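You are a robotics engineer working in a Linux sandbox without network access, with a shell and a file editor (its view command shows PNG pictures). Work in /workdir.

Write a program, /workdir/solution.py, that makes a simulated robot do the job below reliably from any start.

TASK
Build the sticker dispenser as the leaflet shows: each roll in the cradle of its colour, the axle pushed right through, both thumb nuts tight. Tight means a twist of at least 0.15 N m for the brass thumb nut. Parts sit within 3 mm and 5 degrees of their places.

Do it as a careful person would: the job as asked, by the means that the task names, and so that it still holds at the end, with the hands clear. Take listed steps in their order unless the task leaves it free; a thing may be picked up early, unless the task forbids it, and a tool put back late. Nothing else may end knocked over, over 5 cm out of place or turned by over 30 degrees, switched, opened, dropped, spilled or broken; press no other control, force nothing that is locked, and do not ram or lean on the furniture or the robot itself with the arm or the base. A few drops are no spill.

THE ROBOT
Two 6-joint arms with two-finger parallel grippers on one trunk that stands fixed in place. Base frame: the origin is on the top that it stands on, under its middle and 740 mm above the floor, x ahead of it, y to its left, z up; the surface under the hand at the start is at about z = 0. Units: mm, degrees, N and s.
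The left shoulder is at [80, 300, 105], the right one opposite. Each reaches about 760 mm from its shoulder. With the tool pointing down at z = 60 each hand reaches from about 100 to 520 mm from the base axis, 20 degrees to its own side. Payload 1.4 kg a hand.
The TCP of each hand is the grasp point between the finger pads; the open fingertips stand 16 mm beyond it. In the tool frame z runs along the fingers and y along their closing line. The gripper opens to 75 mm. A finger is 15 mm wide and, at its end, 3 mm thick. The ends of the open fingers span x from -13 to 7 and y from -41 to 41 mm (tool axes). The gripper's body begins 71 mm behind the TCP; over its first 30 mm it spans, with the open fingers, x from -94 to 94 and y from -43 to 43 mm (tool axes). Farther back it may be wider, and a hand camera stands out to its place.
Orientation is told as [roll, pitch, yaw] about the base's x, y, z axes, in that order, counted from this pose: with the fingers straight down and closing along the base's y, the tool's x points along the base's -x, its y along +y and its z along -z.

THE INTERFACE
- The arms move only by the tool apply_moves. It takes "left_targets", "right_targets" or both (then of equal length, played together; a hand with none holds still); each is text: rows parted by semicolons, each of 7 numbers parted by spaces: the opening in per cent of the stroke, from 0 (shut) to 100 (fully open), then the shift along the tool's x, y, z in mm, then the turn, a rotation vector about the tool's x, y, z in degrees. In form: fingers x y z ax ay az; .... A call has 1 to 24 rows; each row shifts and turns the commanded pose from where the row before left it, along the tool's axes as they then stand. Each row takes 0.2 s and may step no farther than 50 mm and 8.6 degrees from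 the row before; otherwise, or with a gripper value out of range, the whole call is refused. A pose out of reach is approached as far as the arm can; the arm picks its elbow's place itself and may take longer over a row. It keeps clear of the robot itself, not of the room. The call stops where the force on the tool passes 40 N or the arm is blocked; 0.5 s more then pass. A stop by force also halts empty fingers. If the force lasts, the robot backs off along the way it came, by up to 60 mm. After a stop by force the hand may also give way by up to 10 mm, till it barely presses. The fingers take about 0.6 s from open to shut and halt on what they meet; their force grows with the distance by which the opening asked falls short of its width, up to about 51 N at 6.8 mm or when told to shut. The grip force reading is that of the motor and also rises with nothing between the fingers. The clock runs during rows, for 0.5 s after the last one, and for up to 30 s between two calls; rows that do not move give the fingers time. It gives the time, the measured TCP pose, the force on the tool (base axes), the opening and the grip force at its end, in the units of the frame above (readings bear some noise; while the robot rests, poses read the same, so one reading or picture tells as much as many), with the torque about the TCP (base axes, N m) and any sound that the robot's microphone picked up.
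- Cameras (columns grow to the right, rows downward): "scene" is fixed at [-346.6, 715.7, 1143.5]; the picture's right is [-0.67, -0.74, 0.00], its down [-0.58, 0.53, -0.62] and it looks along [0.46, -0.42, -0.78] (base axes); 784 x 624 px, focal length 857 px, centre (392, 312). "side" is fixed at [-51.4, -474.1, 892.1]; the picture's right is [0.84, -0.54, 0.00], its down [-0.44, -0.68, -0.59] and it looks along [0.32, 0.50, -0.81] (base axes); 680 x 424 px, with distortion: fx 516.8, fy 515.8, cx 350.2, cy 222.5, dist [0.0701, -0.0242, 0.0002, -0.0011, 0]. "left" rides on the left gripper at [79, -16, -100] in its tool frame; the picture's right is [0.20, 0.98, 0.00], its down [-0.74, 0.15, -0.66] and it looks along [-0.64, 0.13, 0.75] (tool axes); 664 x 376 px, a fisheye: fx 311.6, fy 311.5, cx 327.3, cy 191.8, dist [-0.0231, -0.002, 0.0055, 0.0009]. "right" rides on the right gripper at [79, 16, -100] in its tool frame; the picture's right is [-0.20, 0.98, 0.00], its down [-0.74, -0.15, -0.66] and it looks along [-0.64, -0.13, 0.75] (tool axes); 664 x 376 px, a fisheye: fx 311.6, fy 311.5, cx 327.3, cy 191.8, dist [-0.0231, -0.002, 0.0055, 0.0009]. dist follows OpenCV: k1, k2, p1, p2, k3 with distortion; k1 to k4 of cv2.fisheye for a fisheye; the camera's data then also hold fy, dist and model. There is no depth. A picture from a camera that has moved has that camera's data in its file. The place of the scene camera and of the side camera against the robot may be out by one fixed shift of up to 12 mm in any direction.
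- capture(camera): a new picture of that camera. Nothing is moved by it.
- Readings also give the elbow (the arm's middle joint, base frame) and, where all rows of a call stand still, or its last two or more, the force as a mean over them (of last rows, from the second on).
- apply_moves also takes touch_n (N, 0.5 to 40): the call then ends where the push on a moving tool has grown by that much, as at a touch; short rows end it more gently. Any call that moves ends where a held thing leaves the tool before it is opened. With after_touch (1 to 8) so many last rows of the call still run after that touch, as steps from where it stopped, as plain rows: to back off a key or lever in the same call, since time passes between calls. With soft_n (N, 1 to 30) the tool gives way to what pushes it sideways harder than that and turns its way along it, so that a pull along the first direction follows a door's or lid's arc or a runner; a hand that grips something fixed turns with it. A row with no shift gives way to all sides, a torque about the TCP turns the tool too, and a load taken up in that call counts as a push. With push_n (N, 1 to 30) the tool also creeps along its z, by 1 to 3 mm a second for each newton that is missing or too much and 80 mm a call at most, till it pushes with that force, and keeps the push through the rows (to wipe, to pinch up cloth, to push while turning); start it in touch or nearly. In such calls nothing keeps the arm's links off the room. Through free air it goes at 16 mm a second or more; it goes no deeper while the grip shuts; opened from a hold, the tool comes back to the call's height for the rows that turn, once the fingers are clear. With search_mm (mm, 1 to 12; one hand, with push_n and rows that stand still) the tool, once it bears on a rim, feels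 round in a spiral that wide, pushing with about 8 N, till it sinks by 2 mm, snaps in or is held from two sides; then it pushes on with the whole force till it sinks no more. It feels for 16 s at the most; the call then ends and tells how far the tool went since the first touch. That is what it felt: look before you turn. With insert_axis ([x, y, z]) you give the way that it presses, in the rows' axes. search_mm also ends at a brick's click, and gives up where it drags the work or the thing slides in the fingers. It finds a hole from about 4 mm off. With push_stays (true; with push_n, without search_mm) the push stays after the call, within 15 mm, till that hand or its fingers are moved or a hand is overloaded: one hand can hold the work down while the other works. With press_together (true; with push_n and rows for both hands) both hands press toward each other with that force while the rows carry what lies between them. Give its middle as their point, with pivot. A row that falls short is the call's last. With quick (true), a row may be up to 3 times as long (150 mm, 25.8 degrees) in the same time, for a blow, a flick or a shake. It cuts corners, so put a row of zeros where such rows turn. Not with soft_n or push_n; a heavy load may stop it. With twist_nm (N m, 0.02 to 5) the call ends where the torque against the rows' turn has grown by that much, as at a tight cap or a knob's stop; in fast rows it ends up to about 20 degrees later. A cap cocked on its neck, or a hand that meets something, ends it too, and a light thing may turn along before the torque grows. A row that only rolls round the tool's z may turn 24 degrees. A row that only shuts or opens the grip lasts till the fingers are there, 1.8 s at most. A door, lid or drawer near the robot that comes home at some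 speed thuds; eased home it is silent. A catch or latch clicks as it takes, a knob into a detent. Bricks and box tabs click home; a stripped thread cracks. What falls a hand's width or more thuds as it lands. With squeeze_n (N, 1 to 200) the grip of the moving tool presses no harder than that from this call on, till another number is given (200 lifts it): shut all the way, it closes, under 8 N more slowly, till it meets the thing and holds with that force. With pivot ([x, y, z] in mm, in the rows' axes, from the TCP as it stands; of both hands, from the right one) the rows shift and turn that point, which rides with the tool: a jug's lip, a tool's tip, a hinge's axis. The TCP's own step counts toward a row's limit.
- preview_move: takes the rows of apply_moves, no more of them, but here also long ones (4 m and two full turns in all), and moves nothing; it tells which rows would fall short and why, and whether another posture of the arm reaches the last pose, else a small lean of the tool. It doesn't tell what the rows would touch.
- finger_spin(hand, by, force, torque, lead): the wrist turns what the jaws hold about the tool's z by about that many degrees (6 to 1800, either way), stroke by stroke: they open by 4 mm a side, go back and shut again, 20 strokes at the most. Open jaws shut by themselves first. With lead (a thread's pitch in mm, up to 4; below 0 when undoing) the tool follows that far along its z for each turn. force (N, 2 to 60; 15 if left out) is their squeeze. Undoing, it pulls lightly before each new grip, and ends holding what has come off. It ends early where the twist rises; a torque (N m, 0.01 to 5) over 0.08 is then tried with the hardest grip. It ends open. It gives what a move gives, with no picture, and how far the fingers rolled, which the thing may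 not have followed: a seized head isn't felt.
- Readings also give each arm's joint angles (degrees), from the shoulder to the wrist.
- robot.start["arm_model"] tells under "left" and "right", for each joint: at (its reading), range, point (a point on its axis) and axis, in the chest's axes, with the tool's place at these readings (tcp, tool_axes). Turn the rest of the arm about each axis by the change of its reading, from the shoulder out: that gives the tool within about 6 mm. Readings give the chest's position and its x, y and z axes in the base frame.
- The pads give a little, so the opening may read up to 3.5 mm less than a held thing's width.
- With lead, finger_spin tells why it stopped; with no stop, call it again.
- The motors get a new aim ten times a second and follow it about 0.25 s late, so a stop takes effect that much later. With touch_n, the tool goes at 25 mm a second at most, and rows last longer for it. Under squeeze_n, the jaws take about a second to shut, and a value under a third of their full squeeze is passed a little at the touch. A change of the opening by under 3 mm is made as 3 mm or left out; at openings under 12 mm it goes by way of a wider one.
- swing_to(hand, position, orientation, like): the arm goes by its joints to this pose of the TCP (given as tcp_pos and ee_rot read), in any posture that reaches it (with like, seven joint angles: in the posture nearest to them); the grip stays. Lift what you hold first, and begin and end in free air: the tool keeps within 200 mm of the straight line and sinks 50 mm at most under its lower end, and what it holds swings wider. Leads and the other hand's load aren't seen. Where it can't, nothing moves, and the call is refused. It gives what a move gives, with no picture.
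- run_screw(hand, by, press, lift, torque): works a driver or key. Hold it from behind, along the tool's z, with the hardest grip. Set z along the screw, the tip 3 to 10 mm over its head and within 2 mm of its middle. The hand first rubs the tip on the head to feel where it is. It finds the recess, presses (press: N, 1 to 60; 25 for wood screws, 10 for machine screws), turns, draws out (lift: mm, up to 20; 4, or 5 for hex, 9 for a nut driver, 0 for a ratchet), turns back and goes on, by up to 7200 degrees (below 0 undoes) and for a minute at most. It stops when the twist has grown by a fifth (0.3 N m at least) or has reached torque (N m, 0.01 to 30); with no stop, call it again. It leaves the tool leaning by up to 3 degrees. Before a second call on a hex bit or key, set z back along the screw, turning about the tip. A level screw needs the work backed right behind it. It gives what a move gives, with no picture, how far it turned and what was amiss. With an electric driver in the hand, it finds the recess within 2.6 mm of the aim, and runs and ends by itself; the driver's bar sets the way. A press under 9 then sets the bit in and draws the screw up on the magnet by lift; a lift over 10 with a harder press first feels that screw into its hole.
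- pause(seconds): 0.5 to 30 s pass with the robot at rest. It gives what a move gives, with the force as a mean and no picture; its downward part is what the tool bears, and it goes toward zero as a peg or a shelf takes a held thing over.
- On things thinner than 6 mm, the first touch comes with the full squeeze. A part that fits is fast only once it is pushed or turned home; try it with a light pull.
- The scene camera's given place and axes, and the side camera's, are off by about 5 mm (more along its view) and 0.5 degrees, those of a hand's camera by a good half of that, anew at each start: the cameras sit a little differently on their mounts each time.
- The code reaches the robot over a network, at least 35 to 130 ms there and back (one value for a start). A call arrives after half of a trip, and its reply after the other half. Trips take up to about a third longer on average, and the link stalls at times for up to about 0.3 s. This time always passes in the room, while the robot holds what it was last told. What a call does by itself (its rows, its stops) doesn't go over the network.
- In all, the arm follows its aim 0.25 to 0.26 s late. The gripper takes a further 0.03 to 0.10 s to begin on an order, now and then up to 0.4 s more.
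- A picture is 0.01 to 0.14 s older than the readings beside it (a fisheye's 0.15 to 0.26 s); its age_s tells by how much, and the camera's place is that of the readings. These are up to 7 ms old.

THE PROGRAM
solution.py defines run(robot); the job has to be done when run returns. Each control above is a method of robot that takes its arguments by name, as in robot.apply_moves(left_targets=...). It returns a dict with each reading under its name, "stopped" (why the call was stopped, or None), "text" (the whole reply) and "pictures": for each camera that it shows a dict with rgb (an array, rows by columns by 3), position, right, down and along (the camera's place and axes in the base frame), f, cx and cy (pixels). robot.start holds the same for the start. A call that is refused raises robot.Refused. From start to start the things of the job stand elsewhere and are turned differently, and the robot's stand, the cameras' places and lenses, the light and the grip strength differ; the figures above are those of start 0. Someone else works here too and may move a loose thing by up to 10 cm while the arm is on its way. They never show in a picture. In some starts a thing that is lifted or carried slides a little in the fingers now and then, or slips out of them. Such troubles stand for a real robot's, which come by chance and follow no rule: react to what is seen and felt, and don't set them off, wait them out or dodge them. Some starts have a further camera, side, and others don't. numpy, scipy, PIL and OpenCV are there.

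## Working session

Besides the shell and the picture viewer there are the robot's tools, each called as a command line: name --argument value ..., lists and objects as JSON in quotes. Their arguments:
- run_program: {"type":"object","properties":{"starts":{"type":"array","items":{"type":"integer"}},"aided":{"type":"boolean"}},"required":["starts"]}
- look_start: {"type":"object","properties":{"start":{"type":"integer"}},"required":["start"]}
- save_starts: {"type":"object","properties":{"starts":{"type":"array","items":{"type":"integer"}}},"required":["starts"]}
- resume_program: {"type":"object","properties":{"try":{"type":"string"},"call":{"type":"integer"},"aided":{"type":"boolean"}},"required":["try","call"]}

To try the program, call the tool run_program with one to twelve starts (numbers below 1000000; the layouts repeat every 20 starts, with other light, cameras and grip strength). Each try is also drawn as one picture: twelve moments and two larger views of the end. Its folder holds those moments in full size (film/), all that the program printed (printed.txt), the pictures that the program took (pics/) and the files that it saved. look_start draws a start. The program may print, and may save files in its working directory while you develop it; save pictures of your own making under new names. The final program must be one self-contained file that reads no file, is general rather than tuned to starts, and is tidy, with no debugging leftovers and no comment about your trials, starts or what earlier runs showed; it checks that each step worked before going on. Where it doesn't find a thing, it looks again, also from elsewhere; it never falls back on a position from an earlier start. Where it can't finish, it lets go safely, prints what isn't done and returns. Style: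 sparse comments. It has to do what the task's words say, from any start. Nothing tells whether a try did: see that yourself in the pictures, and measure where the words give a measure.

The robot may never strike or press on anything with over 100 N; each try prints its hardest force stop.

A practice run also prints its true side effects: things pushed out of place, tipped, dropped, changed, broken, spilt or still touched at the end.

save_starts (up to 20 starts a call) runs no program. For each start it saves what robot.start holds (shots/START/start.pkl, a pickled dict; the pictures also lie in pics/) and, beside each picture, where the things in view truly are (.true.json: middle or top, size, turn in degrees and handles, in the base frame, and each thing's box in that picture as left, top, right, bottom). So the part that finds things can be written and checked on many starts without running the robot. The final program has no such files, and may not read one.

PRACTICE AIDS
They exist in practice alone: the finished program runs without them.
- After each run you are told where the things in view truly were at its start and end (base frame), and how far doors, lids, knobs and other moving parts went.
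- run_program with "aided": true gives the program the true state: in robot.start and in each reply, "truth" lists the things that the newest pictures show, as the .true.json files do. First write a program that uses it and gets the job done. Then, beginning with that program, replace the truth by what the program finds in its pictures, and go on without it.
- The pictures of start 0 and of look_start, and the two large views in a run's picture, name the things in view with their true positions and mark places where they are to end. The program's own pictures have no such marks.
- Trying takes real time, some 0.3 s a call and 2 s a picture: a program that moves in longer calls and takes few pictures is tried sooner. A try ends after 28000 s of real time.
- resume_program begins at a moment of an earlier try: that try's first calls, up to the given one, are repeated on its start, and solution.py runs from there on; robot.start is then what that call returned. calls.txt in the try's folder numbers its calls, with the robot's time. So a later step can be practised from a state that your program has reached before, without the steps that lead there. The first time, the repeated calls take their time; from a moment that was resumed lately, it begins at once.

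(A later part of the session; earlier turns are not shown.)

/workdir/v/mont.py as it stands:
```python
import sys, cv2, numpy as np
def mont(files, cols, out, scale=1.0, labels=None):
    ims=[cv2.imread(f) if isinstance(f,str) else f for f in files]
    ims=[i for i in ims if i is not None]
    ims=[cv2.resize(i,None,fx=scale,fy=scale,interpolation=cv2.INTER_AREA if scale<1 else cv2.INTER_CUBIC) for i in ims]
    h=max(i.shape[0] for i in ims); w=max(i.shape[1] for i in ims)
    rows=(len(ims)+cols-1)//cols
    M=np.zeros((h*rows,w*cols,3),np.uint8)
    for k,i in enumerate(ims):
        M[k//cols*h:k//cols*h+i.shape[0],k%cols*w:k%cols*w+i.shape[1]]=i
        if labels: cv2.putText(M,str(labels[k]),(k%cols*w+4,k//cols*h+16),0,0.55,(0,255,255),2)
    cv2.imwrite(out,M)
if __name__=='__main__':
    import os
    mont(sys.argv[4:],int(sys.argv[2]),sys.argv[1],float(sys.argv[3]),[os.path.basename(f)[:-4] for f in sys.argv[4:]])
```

View /workdir/v/m.png

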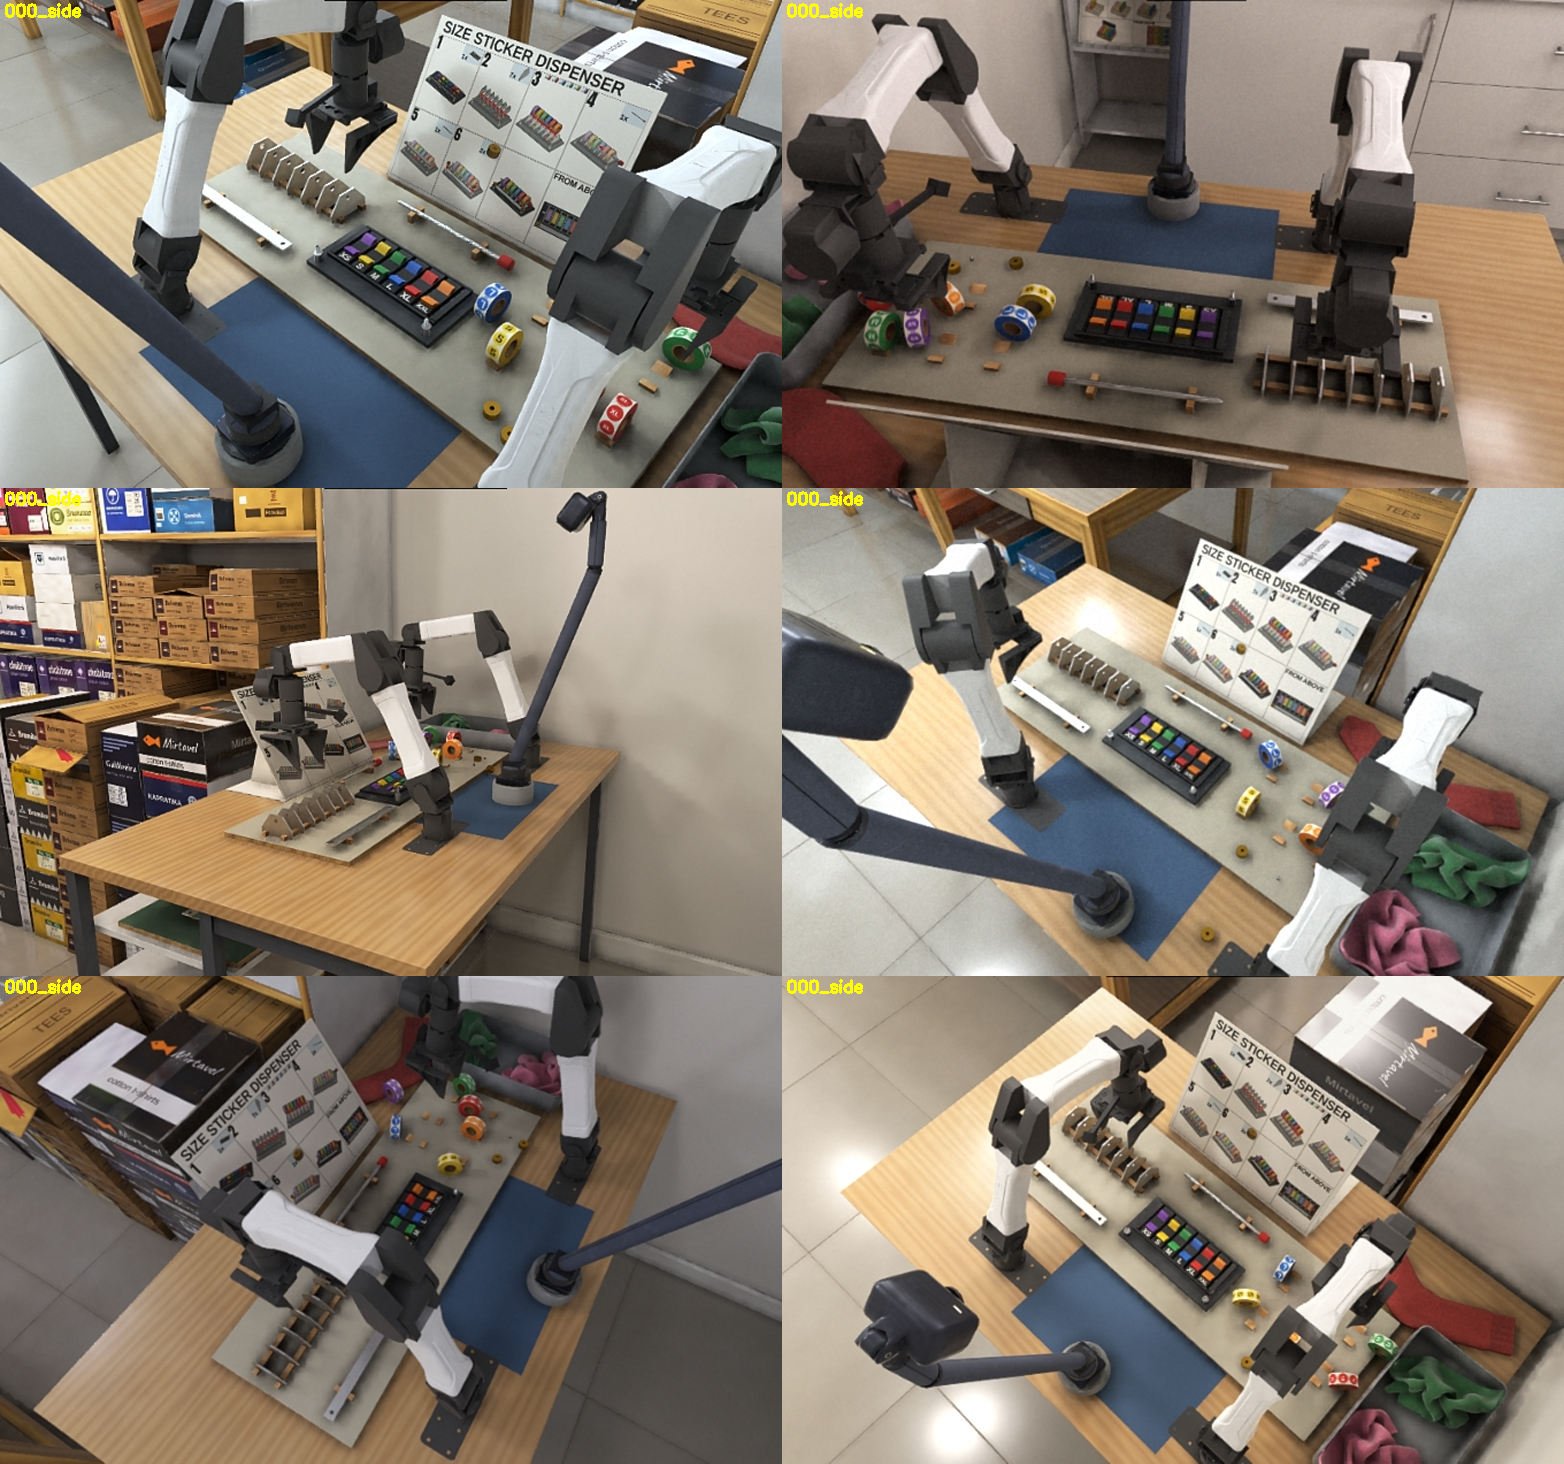

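View /workdir/runs/002_start1/pics/000_side.png

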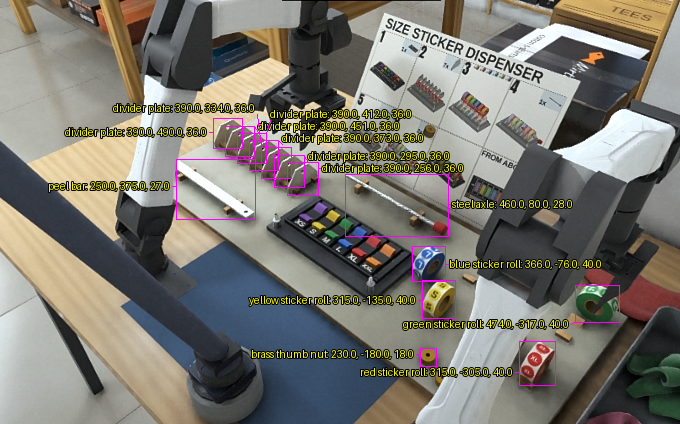

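```bash
cd /workdir; ls -R runs pics; cat > v/top.py <<'E'
import pickle, numpy as np, cv2, sys
sys.path.insert(0,'v')
from mont import mont
def proj(p,P):
    d=P-p['position']; x=d@p['right']; y=d@p['down']; z=d@p['along']
    if p.get('model')=='fisheye':
        r=np.hypot(x,y)+1e-9; th=np.arctan2(r,z); k=p['dist']
        td=th*(1+k[0]*th**2+k[1]*th**4+k[2]*th**6+k[3]*th**8); a=td*x/r;b=td*y/r
    else:
        a=x/z;b=y/z
        if p.get('model')=='radial':
            k1,k2,p1,p2,k3=p['dist']; r2=a*a+b*b; s=1+k1*r2+k2*r2*r2+k3*r2**3
            a,b=a*s+2*p1*a*b+p2*(r2+2*a*a), b*s+p1*(r2+2*b*b)+2*p2*a*b
    return p['f']*a+p['cx'], p.get('fy',p['f'])*b+p['cy']
def ortho(p,x0,x1,y0,y1,z,s):
    xs=np.arange(x1,x0,-1/s); ys=np.arange(y1,y0,-1/s)
    X,Y=np.meshgrid(xs,ys,indexing='ij')
    u,v=proj(p,np.stack([X,Y,np.full_like(X,z)],-1))
    return cv2.remap(p['rgb'][...,::-1],u.astype('f4'),v.astype('f4'),cv2.INTER_CUBIC)
if __name__=='__main__':
    ims=[]
    for s in range(20):
        st=pickle.load(open(f'shots/{s}/start.pkl','rb'))
        ims.append(ortho(st['pictures']['scene'],0,620,-600,0,12,0.62))
    mont(ims,5,'v/m.png',1,list(range(20)))
E
python3 v/top.py
```

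```text
pics:

runs:
002_start1

runs/002_start1:
pics

runs/002_start1/pics:
000_left.json
000_left.png
000_right.json
000_right.png
000_scene.json
000_scene.png
000_side.json
000_side.png
```

View /workdir/v/m.png

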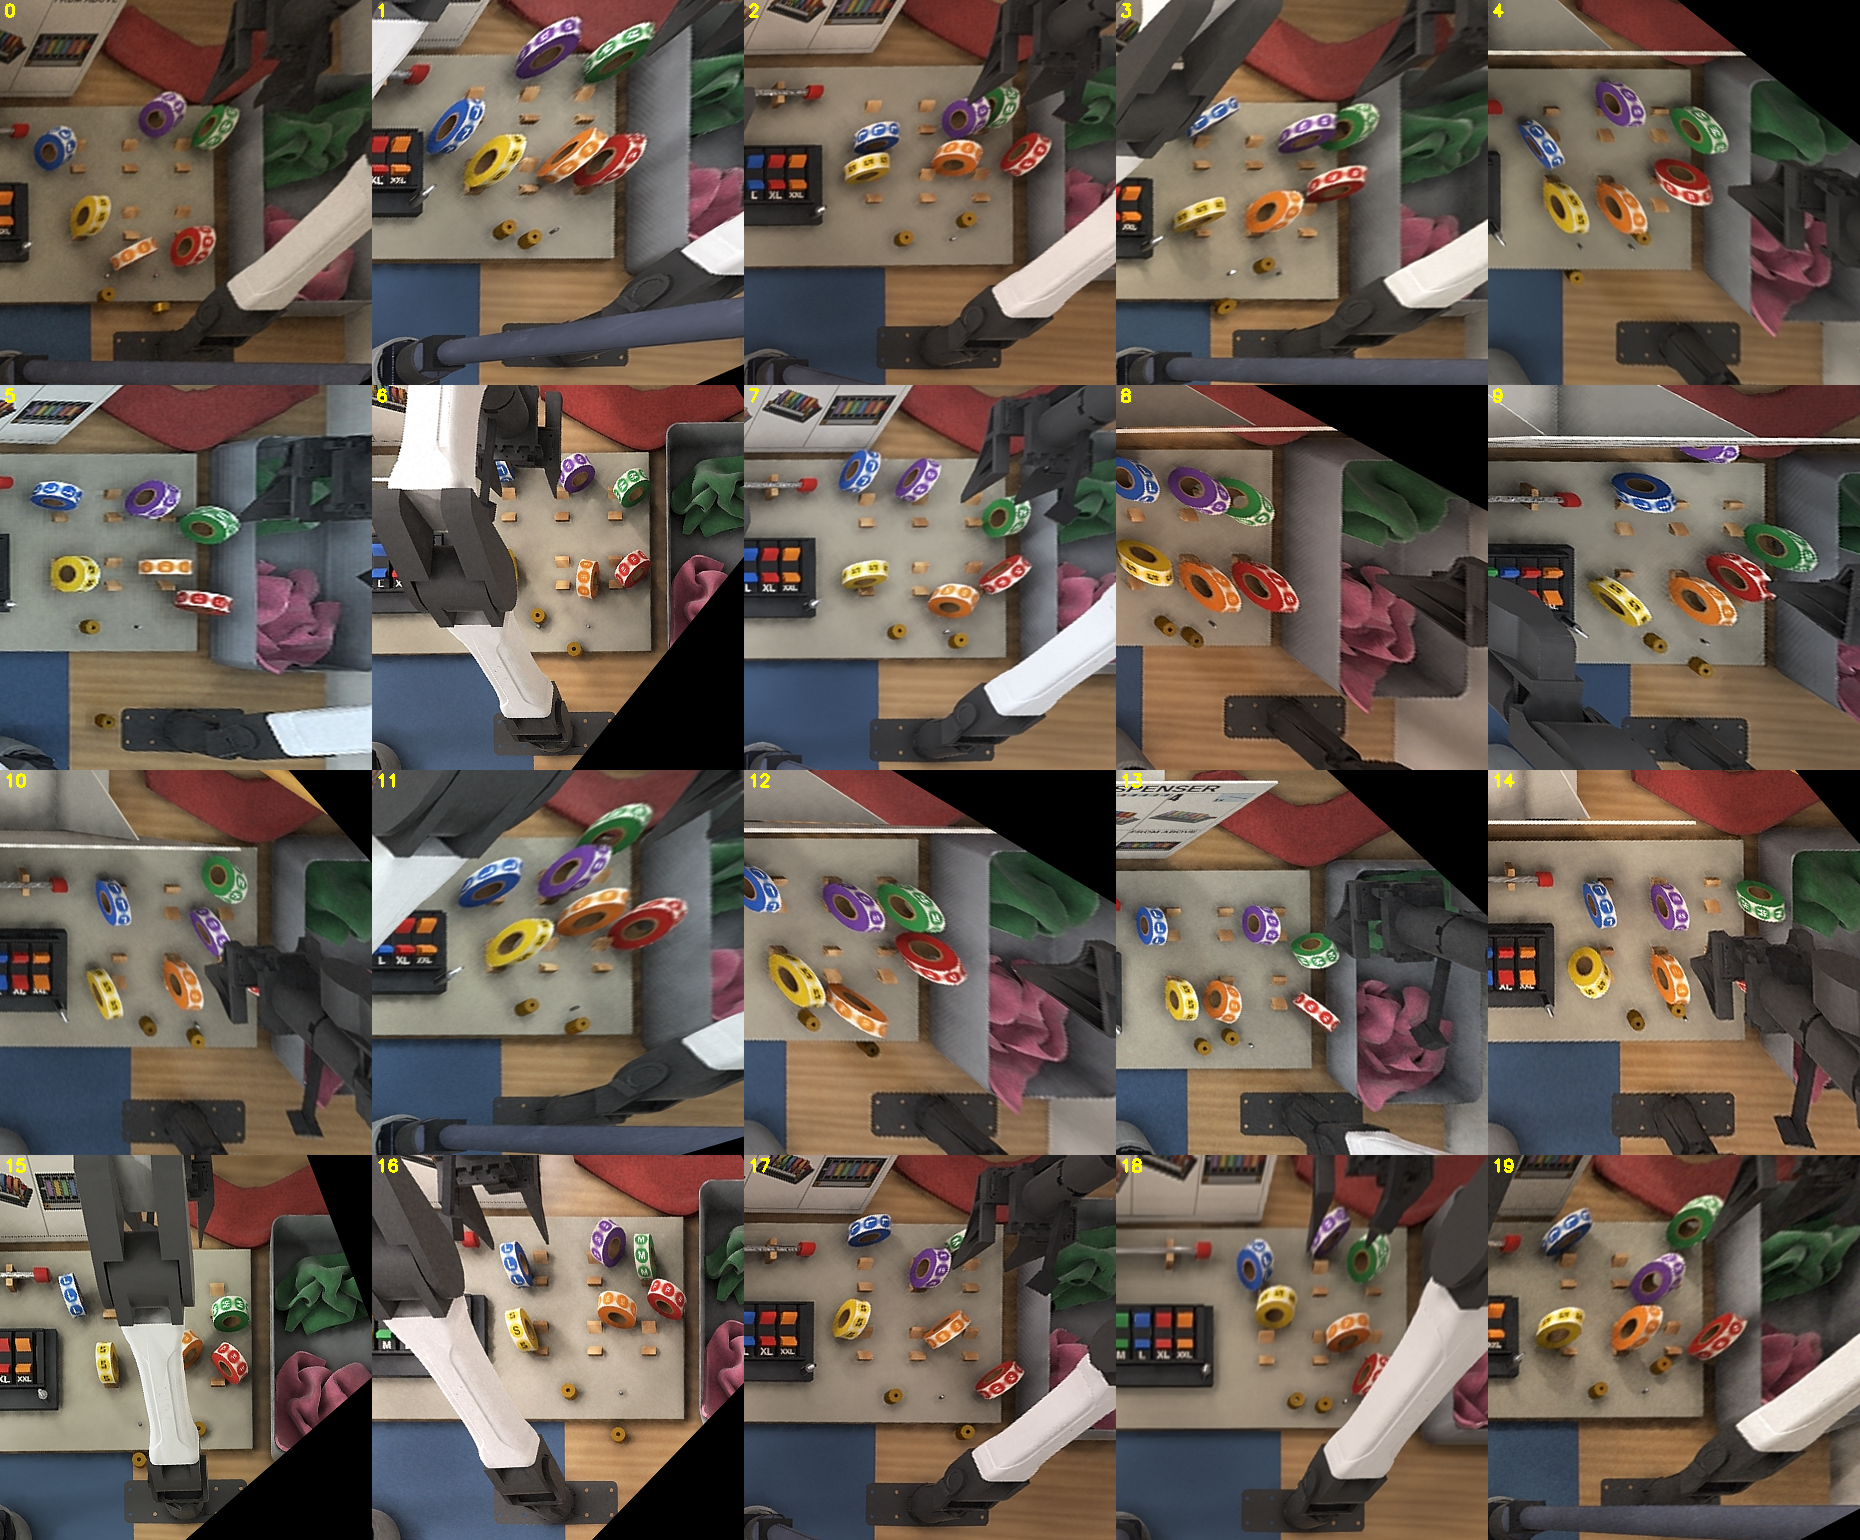

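```bash
cd /workdir; mkdir -p dev; cat > dev/kin0.py <<'E'
import pickle, numpy as np
from scipy.spatial.transform import Rotation as Rot
np.set_printoptions(precision=3,suppress=True,linewidth=160)
for s in (0,5):
  st=pickle.load(open(f'shots/{s}/start.pkl','rb'))
  for h in ('left','right'):
    m=st['arm_model'][h]
    at=np.array(m['at']);P=np.array(m['point']);A=np.array(m['axis'])
    q=np.array([0,0,0,90,90,90,0.])
    R=np.eye(3);t=np.zeros(3)
    print(h,m['range'])
    for i in range(7):
        if i==2: continue
        print(i,R@P[i]+t,R@A[i])
        Ri=Rot.from_rotvec(A[i]/np.linalg.norm(A[i])*np.radians(q[i]-at[i])).as_matrix()
        t=t+R@(P[i]-Ri@P[i]);R=R@Ri
    print(R@np.array(m['tcp'])+t, (R@np.array(m['tool_axes']).T).T.ravel())
E
python3 dev/kin0.py
```

```text
left [[-148.0, 173.0], [-88.0, 118.0], [0.0, 0.0], [2.0, 175.0], [-88.0, 88.0], [2.0, 178.0], [-118.0, 118.0]]
0 [ 60.  300.  -40.9] [ 0.  0. -1.]
1 [ 80.001 299.982  -0.   ] [-0.  1.  0.]
3 [ 79.968 299.999 264.007] [-0.  1.  0.]
4 [325.005 299.986 323.988] [-0.  1. -0.]
5 [364.509 300.037 250.011] [ 1.  0. -0.]
6 [324.99  299.964 214.78 ] [ 0. -0.  1.]
[281.015 300.019  83.689] [-1. -0.  0. -0.  1.  0. -0.  0. -1.]
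right [[-148.0, 173.0], [-88.0, 118.0], [0.0, 0.0], [2.0, 175.0], [-88.0, 88.0], [2.0, 178.0], [-118.0, 118.0]]
0 [  60.  -300.   -40.9] [0. 0. 1.]
1 [  80.001 -299.975    0.   ] [0. 1. 0.]
3 [  79.947 -299.987  264.043] [0. 1. 0.]
4 [ 325.04  -299.984  324.016] [0. 1. 0.]
5 [ 364.528 -300.005  249.988] [-1.  0.  0.]
6 [ 324.971 -299.963  214.741] [ 0.  0. -1.]
[ 280.964 -299.95    83.666] [-1. -0. -0. -0.  1.  0.  0.  0. -1.]
left [[-148.0, 173.0], [-88.0, 118.0], [0.0, 0.0], [2.0, 175.0], [-88.0, 88.0], [2.0, 178.0], [-118.0, 118.0]]
0 [ 60.  300.  -40.9] [ 0.  0. -1.]
1 [ 80.066 299.966  -0.   ] [0. 1. 0.]
3 [ 79.96  299.942 264.02 ] [ 0.  1. -0.]
4 [324.958 299.972 324.071] [ 0.  1. -0.]
5 [364.464 300.045 250.022] [ 1. -0. -0.]
6 [324.976 300.009 214.769] [ 0. -0.  1.]
[280.984 299.955  83.792] [-1. -0.  0. -0.  1.  0. -0.  0. -1.]
right [[-148.0, 173.0], [-88.0, 118.0], [0.0, 0.0], [2.0, 175.0], [-88.0, 88.0], [2.0, 178.0], [-118.0, 118.0]]
0 [  60.  -300.   -40.9] [0. 0. 1.]
1 [  80.001 -299.975    0.   ] [0. 1. 0.]
3 [  80.014 -299.982  264.049] [ 0.  1. -0.]
4 [ 325.003 -299.975  324.042] [ 0.  1. -0.]
5 [ 364.458 -299.997  250.048] [-1.  0. -0.]
6 [ 324.942 -300.042  214.774] [-0.  0. -1.]
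[ 281.009 -300.02    83.783] [-1.  0.  0.  0.  1.  0. -0.  0. -1.]
```

```bash
cd /workdir; cat > dev/base0.py <<'E'
import pickle, time
import numpy as np, cv2
from scipy.spatial.transform import Rotation as Rot
np.set_printoptions(precision=2,suppress=True,linewidth=170)
R0=np.diag([-1.,1.,-1.])
def rpy(r,p,y): return Rot.from_euler('xyz',[r,p,y],degrees=True).as_matrix()@R0
def to_rpy(R): return Rot.from_matrix(R@R0).as_euler('xyz',degrees=True)
def rv(v): return Rot.from_rotvec(np.radians(v)).as_matrix()
def unrv(R): return np.degrees(Rot.from_matrix(R).as_rotvec())
SY={'left':300.,'right':-300.}
def ik(hand,p,R):
    """returns joints (j1 ccw, j2, j3, j4, j5 offset, j6 ccw) and margin"""
    W=np.asarray(p,float)-44*R[:,0]-166.3*R[:,2]-[60,SY[hand],105]
    a=np.arctan2(W[1],W[0]); c,s=np.cos(a),np.sin(a)
    Rl=np.array([[c,s,0],[-s,c,0],[0,0,1]])@R
    z=Rl[:,2]; j5=np.arcsin(z[1]); pit=np.arctan2(z[0],-z[2])
    r=np.hypot(W[0],W[1])-20-74*np.sin(pit); h=W[2]+74*np.cos(pit)
    D=np.hypot(r,h); L1,L2=264.,252.24
    ce=(L1*L1+D*D-L2*L2)/(2*L1*D)
    if abs(ce)>1: return None,-99
    j2=np.arctan2(r,h)-np.arccos(ce)
    fa=np.arctan2(r-L1*np.sin(j2),h-L1*np.cos(j2))
    j3=np.degrees(fa-j2)+13.76
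    j2=np.degrees(j2); j4=180-np.degrees(pit)-j2-j3
    a5=np.array([np.cos(pit),0,np.sin(pit)])
    j6=np.degrees(np.arctan2(-a5@Rl[:,1],-a5@Rl[:,0]))
    q=np.array([np.degrees(a),j2,j3,j4,np.degrees(j5),j6])
    m=min(118-j2,j2+88,j3-20,175-j3,88-abs(j4),88-abs(q[4]),118-abs(j6),148-abs(q[0]))
    return q,m
class Arm:
    def __init__(s,robot,hand,log):
        s.r=robot;s.h=hand;s.log=log;s.rep=robot.start
        s.p,s.R=s.read(); s.g=100
    def read(s):
        return np.array(s.rep[s.h+'_tcp_pos'],float),rpy(*s.rep[s.h+'_ee_rot'])
    def go(s,p,R,g=None,step=30,ang=7,hold=0,**kw):
        p=np.array(p,float)
        if g is not None: s.g=g
        w=unrv(s.R.T@R); n=max(1,int(np.ceil(max(np.linalg.norm(p-s.p)/step,np.linalg.norm(w)/ang))))
        rows=[];Rc=s.R.copy()
        for i in range(n):
            rows.append([s.g,*(Rc.T@(p-s.p)/n),*(w/n)]);Rc=Rc@rv(w/n)
        rows+=[[s.g,0,0,0,0,0,0]]*hold
        for i in range(0,len(rows),24):
            s.rep=s.r.apply_moves(**{s.h+'_targets':';'.join(' '.join('%.3f'%v for v in r) for r in rows[i:i+24])},**kw)
            if s.rep['stopped']: print('STOP',s.rep['stopped']);break
        s.p,s.R=p,R
        a,B=s.read()
        print(s.h,'t',s.rep['time_s'],'cmd',p,to_rpy(R),'err',a-p,unrv(B@R.T),'F',s.rep[s.h+'_contact_force'],'q',s.rep[s.h+'_joint angles'],list(s.rep.get('pictures',{})))
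        return s.rep
    def snap(s,tag,cams=None):
        for c in cams or [s.h]:
            r=s.r.capture(camera=c); r=dict(r); r['tag']=tag; s.log.append(r)
E
cat > dev/reach.py <<'E'
import sys; sys.path.insert(0,'dev')
from base0 import *
print(ik('left',[398.5,295.2,112.8],rpy(-.5,.6,0)), ik('right',[395.2,-295.1,121],rpy(.5,2.1,-.1)))
print('left plate slot: margin by pitch, at x=345,z=75')
for y in range(-160,300,40):
    print(y,[(p,int(ik('left',[345,y,75],rpy(0,p,0))[1])) for p in (15,0,-10,-20,-30,-40,-50)])
print('right roll yaw+90, x=345,z=85 by lean')
for y in range(-160,300,40):
    print(y,[(p,int(ik('right',[345,y,85],rv([p,0,0])@rpy(0,0,90))[1])) for p in (0,10,20,30,40)],[(p,int(ik('right',[345,y,85],rv([0,p,0])@rpy(0,0,90))[1])) for p in (-10,-20,-30,-40)])
print('vertical nut z=45, x=290, best yaw')
for y in range(-160,300,40):
    print(y,[(p,int(ik('right',[290,y,60],rpy(0,0,p))[1])) for p in (-60,-30,0,30,60,90,120,150)])
E
python3 dev/reach.py
```

```text
(array([-0.5 , 25.33, 76.39, 78.88, -0.51,  0.5 ]), np.float64(9.119796484908505)) (array([ 0.5 , 26.15, 73.62, 82.32,  0.52, -0.6 ]), np.float64(5.6773193294661155))
left plate slot: margin by pitch, at x=345,z=75
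-160 [(15, -99), (0, -99), (-10, -99), (-20, -99), (-30, -99), (-40, 21), (-50, 36)]
-120 [(15, -99), (0, -99), (-10, -99), (-20, 6), (-30, 21), (-40, 33), (-50, 43)]
-80 [(15, -99), (0, -99), (-10, 5), (-20, 19), (-30, 30), (-40, 41), (-50, 44)]
-40 [(15, -99), (0, 1), (-10, 14), (-20, 26), (-30, 36), (-40, 47), (-50, 45)]
0 [(15, -12), (0, 9), (-10, 20), (-20, 31), (-30, 41), (-40, 51), (-50, 47)]
40 [(15, -4), (0, 13), (-10, 24), (-20, 34), (-30, 45), (-40, 55), (-50, 49)]
80 [(15, 0), (0, 16), (-10, 27), (-20, 37), (-30, 48), (-40, 55), (-50, 46)]
120 [(15, 2), (0, 19), (-10, 29), (-20, 39), (-30, 50), (-40, 49), (-50, 39)]
160 [(15, 4), (0, 20), (-10, 31), (-20, 41), (-30, 52), (-40, 43), (-50, 34)]
200 [(15, 5), (0, 21), (-10, 32), (-20, 42), (-30, 48), (-40, 39), (-50, 29)]
240 [(15, 6), (0, 22), (-10, 32), (-20, 43), (-30, 46), (-40, 36), (-50, 26)]
280 [(15, 6), (0, 22), (-10, 32), (-20, 43), (-30, 44), (-40, 34), (-50, 25)]
right roll yaw+90, x=345,z=85 by lean
-160 [(0, 19), (10, 24), (20, 28), (30, 32), (40, 35)] [(-10, 30), (-20, 40), (-30, 50), (-40, 42)]
-120 [(0, 17), (10, 24), (20, 30), (30, 35), (40, 41)] [(-10, 28), (-20, 38), (-30, 49), (-40, 49)]
-80 [(0, 15), (10, 23), (20, 31), (30, 38), (40, 46)] [(-10, 25), (-20, 36), (-30, 46), (-40, 55)]
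-40 [(0, 11), (10, 21), (20, 30), (30, 40), (40, 49)] [(-10, 22), (-20, 32), (-30, 42), (-40, 53)]
0 [(0, 6), (10, 18), (20, 29), (30, 40), (40, 51)] [(-10, 17), (-20, 28), (-30, 38), (-40, 48)]
40 [(0, -3), (10, 13), (20, 27), (30, 40), (40, 52)] [(-10, 11), (-20, 22), (-30, 32), (-40, 43)]
80 [(0, -99), (10, 3), (20, 22), (30, 38), (40, 52)] [(-10, -99), (-20, 13), (-30, 25), (-40, 35)]
120 [(0, -99), (10, -99), (20, 14), (30, 34), (40, 50)] [(-10, -99), (-20, -99), (-30, 12), (-40, 26)]
160 [(0, -99), (10, -99), (20, -99), (30, 23), (40, 46)] [(-10, -99), (-20, -99), (-30, -99), (-40, -99)]
200 [(0, -99), (10, -99), (20, -99), (30, -99), (40, 29)] [(-10, -99), (-20, -99), (-30, -99), (-40, -99)]
240 [(0, -99), (10, -99), (20, -99), (30, -99), (40, -99)] [(-10, -99), (-20, -99), (-30, -99), (-40, -99)]
280 [(0, -99), (10, -99), (20, -99), (30, -99), (40, -99)] [(-10, -99), (-20, -99), (-30, -99), (-40, -99)]
vertical nut z=45, x=290, best yaw
-160 [(-60, 27), (-30, 27), (0, 26), (30, 26), (60, 26), (90, 27), (120, 27), (150, 8)]
-120 [(-60, 27), (-30, 26), (0, 25), (30, 25), (60, 25), (90, 26), (120, 26), (150, 14)]
-80 [(-60, 22), (-30, 25), (0, 24), (30, 23), (60, 23), (90, 24), (120, 25), (150, 19)]
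-40 [(-60, 16), (-30, 23), (0, 22), (30, 20), (60, 20), (90, 21), (120, 23), (150, 23)]
0 [(-60, 11), (-30, 21), (0, 18), (30, 17), (60, 16), (90, 17), (120, 19), (150, 22)]
40 [(-60, 7), (-30, 17), (0, 14), (30, 11), (60, 10), (90, 12), (120, 15), (150, 18)]
80 [(-60, 4), (-30, 12), (0, 7), (30, 2), (60, 0), (90, 2), (120, 7), (150, 12)]
120 [(-60, 1), (-30, 3), (0, -99), (30, -99), (60, -99), (90, -99), (120, -99), (150, 2)]
160 [(-60, -1), (-30, -99), (0, -99), (30, -99), (60, -99), (90, -99), (120, -99), (150, -99)]
200 [(-60, -99), (-30, -99), (0, -99), (30, -99), (60, -99), (90, -99), (120, -99), (150, -99)]
240 [(-60, -99), (-30, -99), (0, -99), (30, -99), (60, -99), (90, -99), (120, -99), (150, -99)]
280 [(-60, -99), (-30, -99), (0, -99), (30, -99), (60, -99), (90, -99), (120, -99), (150, -99)]
```

```bash
cd /workdir; cat dev/base0.py > solution.py; cat >> solution.py <<'E'
def run(robot):
    log=[]
    L=Arm(robot,'left',log);Rr=Arm(robot,'right',log)
    try:
        L.go(L.p,L.R,hold=2)
        L.go([340,373,120],rpy(0,0,0),hold=2);L.snap('rack')
        L.go([340,300,100],rpy(0,0,30),hold=2);L.snap('rack2')
        L.go([385,215,100],rpy(0,0,80),hold=2);L.snap('rack3')
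        L.go([385,215,100],rpy(0,0,0),hold=2)
        L.go([220,375,90],rpy(0,0,0),hold=2);L.snap('bar')
        L.go([240,270,70],rpy(0,0,0),hold=2);L.snap('bar2')
        L.go([290,80,110],rpy(0,0,0),hold=2);L.snap('base')
        L.go([330,140,70],rpy(0,0,0),hold=2);L.snap('base2')
        L.go([290,190,70],rpy(0,0,0),hold=2);L.snap('base3')
        L.go([340,200,75],rpy(0,0,-80),hold=2);L.snap('base4')
        L.go([340,130,70],rpy(0,15,-40),hold=2);L.snap('base5')
        L.go([440,150,80],rpy(0,-10,0),hold=2);L.snap('axle')
        L.go([440,0,80],rpy(0,-20,0),hold=2);L.snap('axle2')
        L.go([400,80,180],rpy(0,-40,0),hold=2);L.snap('leaf')
        L.go([440,160,200],rpy(0,-40,0),hold=2);L.snap('leaf2')
        L.go([440,10,200],rpy(0,-40,0),hold=2);L.snap('leaf3')
        L.go([440,10,120],rpy(0,-40,0),hold=2);L.snap('leaf4')
        L.go([440,160,120],rpy(0,-40,0),hold=2);L.snap('leaf5')
        L.go([350,300,130],rpy(0,-10,0),hold=2)
        Rr.go([300,-230,150],rpy(0,0,0),hold=2);Rr.snap('rolls')
        Rr.go([215,-200,70],rpy(0,0,0),hold=2);Rr.snap('nuts')
        Rr.go([215,-200,120],rpy(0,0,0),hold=2)
        Rr.go([315,-135,100],rpy(0,0,90),hold=2);Rr.snap('roll')
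        Rr.go([330,0,100],rpy(0,0,90),hold=2);Rr.snap('base6')
        Rr.go([330,0,100],rpy(0,0,90),g=0,hold=5);Rr.snap('shut',['right','scene','side'])
    finally:
        pickle.dump(log,open('log.pkl','wb'))
E
```

```text
(no output)
```

run_program --starts '[1]' --aided true

```text
start 1: the program ran to its end; ended at 56 s after 50 calls; force stops 0; side effects: none; picture: runs/003_start1/film.png
truly, at the start (base frame, mm): divider plate middle [390.0, 490.0, 36.0], turned 0.0 degrees; divider plate middle [390.0, 451.0, 36.0], turned 0.0 degrees; divider plate middle [390.0, 412.0, 36.0], turned 0.0 degrees; divider plate middle [390.0, 373.0, 36.0], turned 0.0 degrees; divider plate middle [390.0, 334.0, 36.0], turned 0.0 degrees; divider plate middle [390.0, 295.0, 36.0], turned 0.0 degrees; divider plate middle [390.0, 256.0, 36.0], turned 0.0 degrees; purple sticker roll middle [482.0, -213.0, 40.0], turned -4.0 degrees; yellow sticker roll middle [315.0, -135.0, 40.0], turned -90.0 degrees; green sticker roll middle [474.0, -317.0, 40.0], turned -177.0 degrees; blue sticker roll middle [366.0, -76.0, 40.0], turned 85.0 degrees; red sticker roll middle [315.0, -305.0, 40.0], turned -90.0 degrees; orange sticker roll middle [322.0, -250.0, 40.0], turned -122.0 degrees; steel axle middle [460.0, 80.0, 28.0], turned -90.0 degrees; peel bar middle [250.0, 375.0, 27.0], turned -90.0 degrees; brass thumb nut middle [230.0, -180.0, 18.0], turned -90.0 degrees
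truly, at the end (base frame, mm): divider plate middle [390.0, 490.0, 36.0], turned 0.0 degrees; divider plate middle [390.0, 451.0, 36.0], turned 0.0 degrees; divider plate middle [390.0, 412.0, 36.0], turned 0.0 degrees; divider plate middle [390.0, 373.0, 36.0], turned 0.0 degrees; divider plate middle [390.0, 334.0, 36.0], turned 0.0 degrees; divider plate middle [390.0, 295.0, 36.0], turned 0.0 degrees; divider plate middle [390.0, 256.0, 36.0], turned 0.0 degrees; purple sticker roll middle [482.0, -213.0, 40.0], turned -4.0 degrees; yellow sticker roll middle [315.0, -135.0, 40.0], turned -90.0 degrees; green sticker roll middle [474.0, -317.0, 40.0], turned -177.0 degrees; blue sticker roll middle [366.0, -76.0, 40.0], turned 85.0 degrees; red sticker roll middle [315.0, -305.0, 40.0], turned -90.0 degrees; orange sticker roll middle [322.0, -250.0, 40.0], turned -122.0 degrees; steel axle middle [460.0, 80.0, 28.0], turned -90.0 degrees; peel bar middle [250.0, 375.0, 27.0], turned -90.0 degrees; brass thumb nut middle [230.0, -180.0, 18.0], turned -90.0 degrees
[]
left t 24.3 cmd [340. 200.  75.] [  0.   0. -80.] err [-0.4  2.5 -1. ] [-0.08 -0.12  0.5 ] F [-2.5, 2.1, -1.4] q [26.0, 11.4, 0.0, 103.6, 64.8, 90.0, -53.4] []
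left t 26.7 cmd [340. 130.  70.] [ -0.  15. -40.] err [1.1 3.2 1.7] [-0.18 -0.37 -0.33] F [-5.4, 4.6, -2.0] q [32.7, 36.7, 0.0, 72.5, 85.3, 92.0, -7.4] []
left t 29.1 cmd [440. 150.  80.] [  0. -10.   0.] err [-0.9 -1.7 -4.6] [ 0.3   1.   -0.85] F [5.2, -2.7, 0.3] q [21.1, 32.5, 0.0, 73.0, 66.1, 93.4, 19.9] []
left t 31.1 cmd [440.   0.  80.] [  0. -20.   0.] err [-1.   0.4  3.3] [-0.38 -0.1  -0.54] F [-2.9, 3.0, -1.6] q [39.4, 42.6, 0.0, 55.2, 66.1, 102.2, 37.2] []
left t 33.1 cmd [400.  80. 180.] [  0. -40.   0.] err [-0.4 -1.3 -1.7] [-0.08  0.6  -0.16] F [3.0, -3.0, 3.1] q [39.4, 8.1, 0.0, 88.8, 50.7, 113.6, 32.3] []
left t 35.1 cmd [440. 160. 200.] [  0. -40.   0.] err [ -2.4   0.9 -10. ] [0.86 1.5  0.2 ] F [-0.3, -1.6, -2.6] q [24.7, 6.0, 0.0, 88.6, 49.8, 105.8, 19.4] []
left t 37.1 cmd [440.  10. 200.] [  0. -40.   0.] err [-1.1  2.1  2.6] [-0.31 -0.2  -0.46] F [-3.3, 4.6, -3.1] q [43.2, 27.1, 0.0, 58.0, 62.9, 115.7, 35.3] []
left t 38.7 cmd [440.  10. 120.] [  0. -40.   0.] err [ 1.   0.  -4.9] [ 0.62  0.89 -0.49] F [5.6, -5.3, 2.6] q [43.2, 26.0, 0.0, 79.3, 44.1, 115.8, 35.4] []
left t 40.6 cmd [440. 160. 120.] [  0. -40.   0.] err [ 0.2 -0.1 -2.5] [0.39 0.6  0.12] F [2.6, -3.4, 0.8] q [24.6, 5.5, 0.0, 106.1, 31.7, 105.8, 19.4] []
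left t 42.9 cmd [350. 300. 130.] [  0. -10.   0.] err [-1.3  1.2  0.1] [ 0.49 -0.   -0.01] F [-3.0, -1.1, -2.8] q [0.1, 3.9, 0.0, 98.5, 67.5, 90.4, -0.1] []
right t 44.8 cmd [ 300. -230.  150.] [0. 0. 0.] err [ 3.4  0.6 -0.3] [ 0.5 -0.1  0.3] F [3.8, -1.0, 2.6] q [13.6, 5.1, 0.0, 93.6, 81.0, 89.5, 13.3] []
right t 46.8 cmd [ 215. -200.   70.] [0. 0. 0.] err [-0.5  0.8  0.4] [0.4 0.8 0.2] F [3.6, 0.5, 1.3] q [26.4, -8.9, 0.0, 125.5, 64.0, 89.3, 26.2] []
right t 48.2 cmd [ 215. -200.  120.] [0. 0. 0.] err [-1.9  0.9 -3.4] [0.3 0.9 0.2] F [-0.2, -0.8, -2.6] q [26.6, -10.4, 0.0, 116.1, 75.0, 89.3, 26.4] []
right t 51.7 cmd [ 315. -135.  100.] [ 0.  0. 90.] err [-2.6 -3.9  0.9] [-0.2  0.3 -0.6] F [-2.9, -4.1, -1.8] q [39.0, 12.2, 0.0, 96.5, 71.6, 89.9, -50.3] []
right t 53.7 cmd [330.   0. 100.] [ 0.  0. 90.] err [ 1.6 -0.8  1.4] [ 0.7 -0.3  0.1] F [-5.1, -6.9, -3.2] q [51.6, 38.4, 0.0, 58.5, 82.3, 89.8, -38.5] []
right t 55.9 cmd [330.   0. 100.] [ 0.  0. 90.] err [ 1.  -0.1  1.3] [ 0.5 -0.2  0.1] F [-1.7, -3.8, -1.7] q [51.7, 38.8, 0.0, 57.9, 82.8, 89.9, -38.4] []
```

```bash
cd /workdir; ls runs/003_start1 runs/003_start1/pics | head -70 | tr '\n' ' '; head -12 runs/003_start1/printed.txt | cut -c1-220; head -5 runs/003_start1/calls.txt; python3 -c "
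import pickle,sys,cv2
sys.path.insert(0,'v')
from mont import mont
L=pickle.load(open('runs/003_start1/log.pkl','rb'))
print([(r['tag'],list(r['pictures'])) for r in L]); print(L[0].keys()); print(L[0]['text']); print(L[0]['truth'] if len(str(L[0]['truth']))<600 else str(L[0]['truth'])[:600])
im={r['tag']:list(r['pictures'].values())[0]['rgb'][...,::-1].copy() for r in L[::-1]}
for k,i in im.items(): cv2.imwrite('v/e_%s.png'%k,i)
mont([cv2.rotate(im[k],cv2.ROTATE_180) for k in ['leaf2','leaf3','leaf5','leaf4']],2,'v/m.png',1.45)
"
```

```text
runs/003_start1: calls.txt film film.png log.pkl pics printed.txt solution.py  runs/003_start1/pics: 000_left.json 000_left.png 000_right.json 000_right.png 000_scene.json 000_scene.png 000_side.json 000_side.png 003_left.json 003_left.png 005_left.json 005_left.png 008_left.json 008_left.png 012_left.json 012_left.png 014_left.json 014_left.png 016_left.json 016_left.png 019_left.json 019_left.png 021_left.json 021_left.png 024_left.json 024_left.png 026_left.json 026_left.png 028_left.json 028_left.png 031_left.json 031_left.png 033_left.json 033_left.png 035_left.json 035_left.png 038_left.json 038_left.png 040_left.json 040_left.png 042_left.json 042_left.png 046_right.json 046_right.png 048_right.json 048_right.png 052_right.json 052_right.png 055_right.json 055_right.png 057_right.json 057_right.png 058_scene.json 058_scene.png 059_side.json 059_side.png left t 1.2 cmd [397.1 295.4 112.4] [-0.4  0.9  0.2] err [ 0.1 -0.2  0. ] [-0.  -0.  -0.1] F [0.4, -0.2, -1.1] q [0.5, 25.3, 0.0, 76.6, 79.0, 89.6, 0.7] []
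left t 2.9 cmd [340. 373. 120.] [0. 0. 0.] err [ 1.3 -2.6 -1.7] [-0.2  0.3  0. ] F [7.4, 0.9, 2.9] q [-12.3, 13.7, 0.0, 90.9, 75.9, 89.9, -12.3] []
left t 4.9 cmd [340. 300. 100.] [ 0.  0. 30.] err [ 1.   2.3 -1.9] [-0.21  0.57 -0.1 ] F [4.1, 1.3, 2.2] q [-4.4, 11.2, 0.0, 98.5, 70.9, 89.9, 25.5] []
left t 7.5 cmd [385. 215. 100.] [ 0.  0. 80.] err [-0.9  2.2  0.1] [-0.15 -0.28 -0.2 ] F [-3.9, 1.8, -2.3] q [6.7, 13.5, 0.0, 95.1, 71.1, 89.9, 86.5] []
left t 10.9 cmd [385. 215. 100.] [0. 0. 0.] err [-1.2  1.   0.8] [-0.1 -0.3  0.3] F [-3.4, 0.7, -1.7] q [12.8, 23.2, 0.0, 82.0, 74.5, 90.0, 13.1] []
left t 13.5 cmd [220. 375.  90.] [0. 0. 0.] err [2.4 0.4 0.8] [ 0.3 -0.1 -0.2] F [3.2, 0.2, 1.9] q [-19.8, -11.2, 0.0, 122.5, 68.6, 90.3, -20.0] []
left t 15.3 cmd [240. 270.  70.] [0. 0. 0.] err [-0.6  1.1  1.1] [-0.  -0.3 -0.4] F [-1.1, 1.1, 0.5] q [7.5, -9.2, 0.0, 125.3, 63.6, 90.0, 7.1] []
left t 17.7 cmd [290.  80. 110.] [0. 0. 0.] err [-0.2  1.7  0.7] [-0.6 -0.3 -0.4] F [-4.3, 3.3, -2.0] q [38.5, 16.6, 0.0, 88.7, 74.1, 89.7, 38.1] []
left t 19.3 cmd [330. 140.  70.] [0. 0. 0.] err [-1.2 -1.3  4.4] [-0.4 -0.4 -0. ] F [-2.6, 0.5, -0.1] q [27.2, 17.8, 0.0, 95.3, 66.3, 89.9, 27.2] []
left t 20.9 cmd [290. 190.  70.] [0. 0. 0.] err [ 0.1 -1.2 -0.3] [0.2 0.7 0.1] F [2.8, -2.9, 1.2] q [22.0, 7.2, 0.0, 109.8, 63.8, 89.9, 22.1] []
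left t 24.3 cmd [340. 200.  75.] [  0.   0. -80.] err [-0.4  2.5 -1. ] [-0.08 -0.12  0.5 ] F [-2.5, 2.1, -1.4] q [26.0, 11.4, 0.0, 103.6, 64.8, 90.0, -53.4] []
left t 26.7 cmd [340. 130.  70.] [ -0.  15. -40.] err [1.1 3.2 1.7] [-0.18 -0.37 -0.33] F [-5.4, 4.6, -2.0] q [32.7, 36.7, 0.0, 72.5, 85.3, 92.0, -7.4] []
1 1.2 s apply_moves
2 2.9 s apply_moves
3 3.0 s capture
4 4.9 s apply_moves
5 5.0 s capture
[('rack', ['left']), ('rack2', ['left']), ('rack3', ['left']), ('bar', ['left']), ('bar2', ['left']), ('base', ['left']), ('base2', ['left']), ('base3', ['left']), ('base4', ['left']), ('base5', ['left']), ('axle', ['left']), ('axle2', ['left']), ('leaf', ['left']), ('leaf2', ['left']), ('leaf3', ['left']), ('leaf4', ['left']), ('leaf5', ['left']), ('rolls', ['right']), ('nuts', ['right']), ('roll', ['right']), ('base6', ['right']), ('shut', ['right']), ('shut', ['scene']), ('shut', ['side'])]
dict_keys(['stopped', 'text', 'taken', 'truth', 'pictures', 'tag'])
taken
[{'name': 'divider plate', 'centre': [390.0, 490.0, 36.0], 'size': [80.0, 3.0, 48.0], 'yaw': 0.0, 'tilt': 0, 'foot_top_z': [12.0, 60.0]}, {'name': 'divider plate', 'centre': [390.0, 451.0, 36.0], 'size': [80.0, 3.0, 48.0], 'yaw': 0.0, 'tilt': 0, 'foot_top_z': [12.0, 60.0]}, {'name': 'divider plate', 'centre': [390.0, 412.0, 36.0], 'size': [80.0, 3.0, 48.0], 'yaw': 0.0, 'tilt': 0, 'foot_top_z': [12.0, 60.0]}, {'name': 'divider plate', 'centre': [390.0, 373.0, 36.0], 'size': [80.0, 3.0, 48.0], 'yaw': 0.0, 'tilt': 0, 'foot_top_z': [12.0, 60.0]}, {'name': 'divider plate', 'centre': [390.0, 334.0, 
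```

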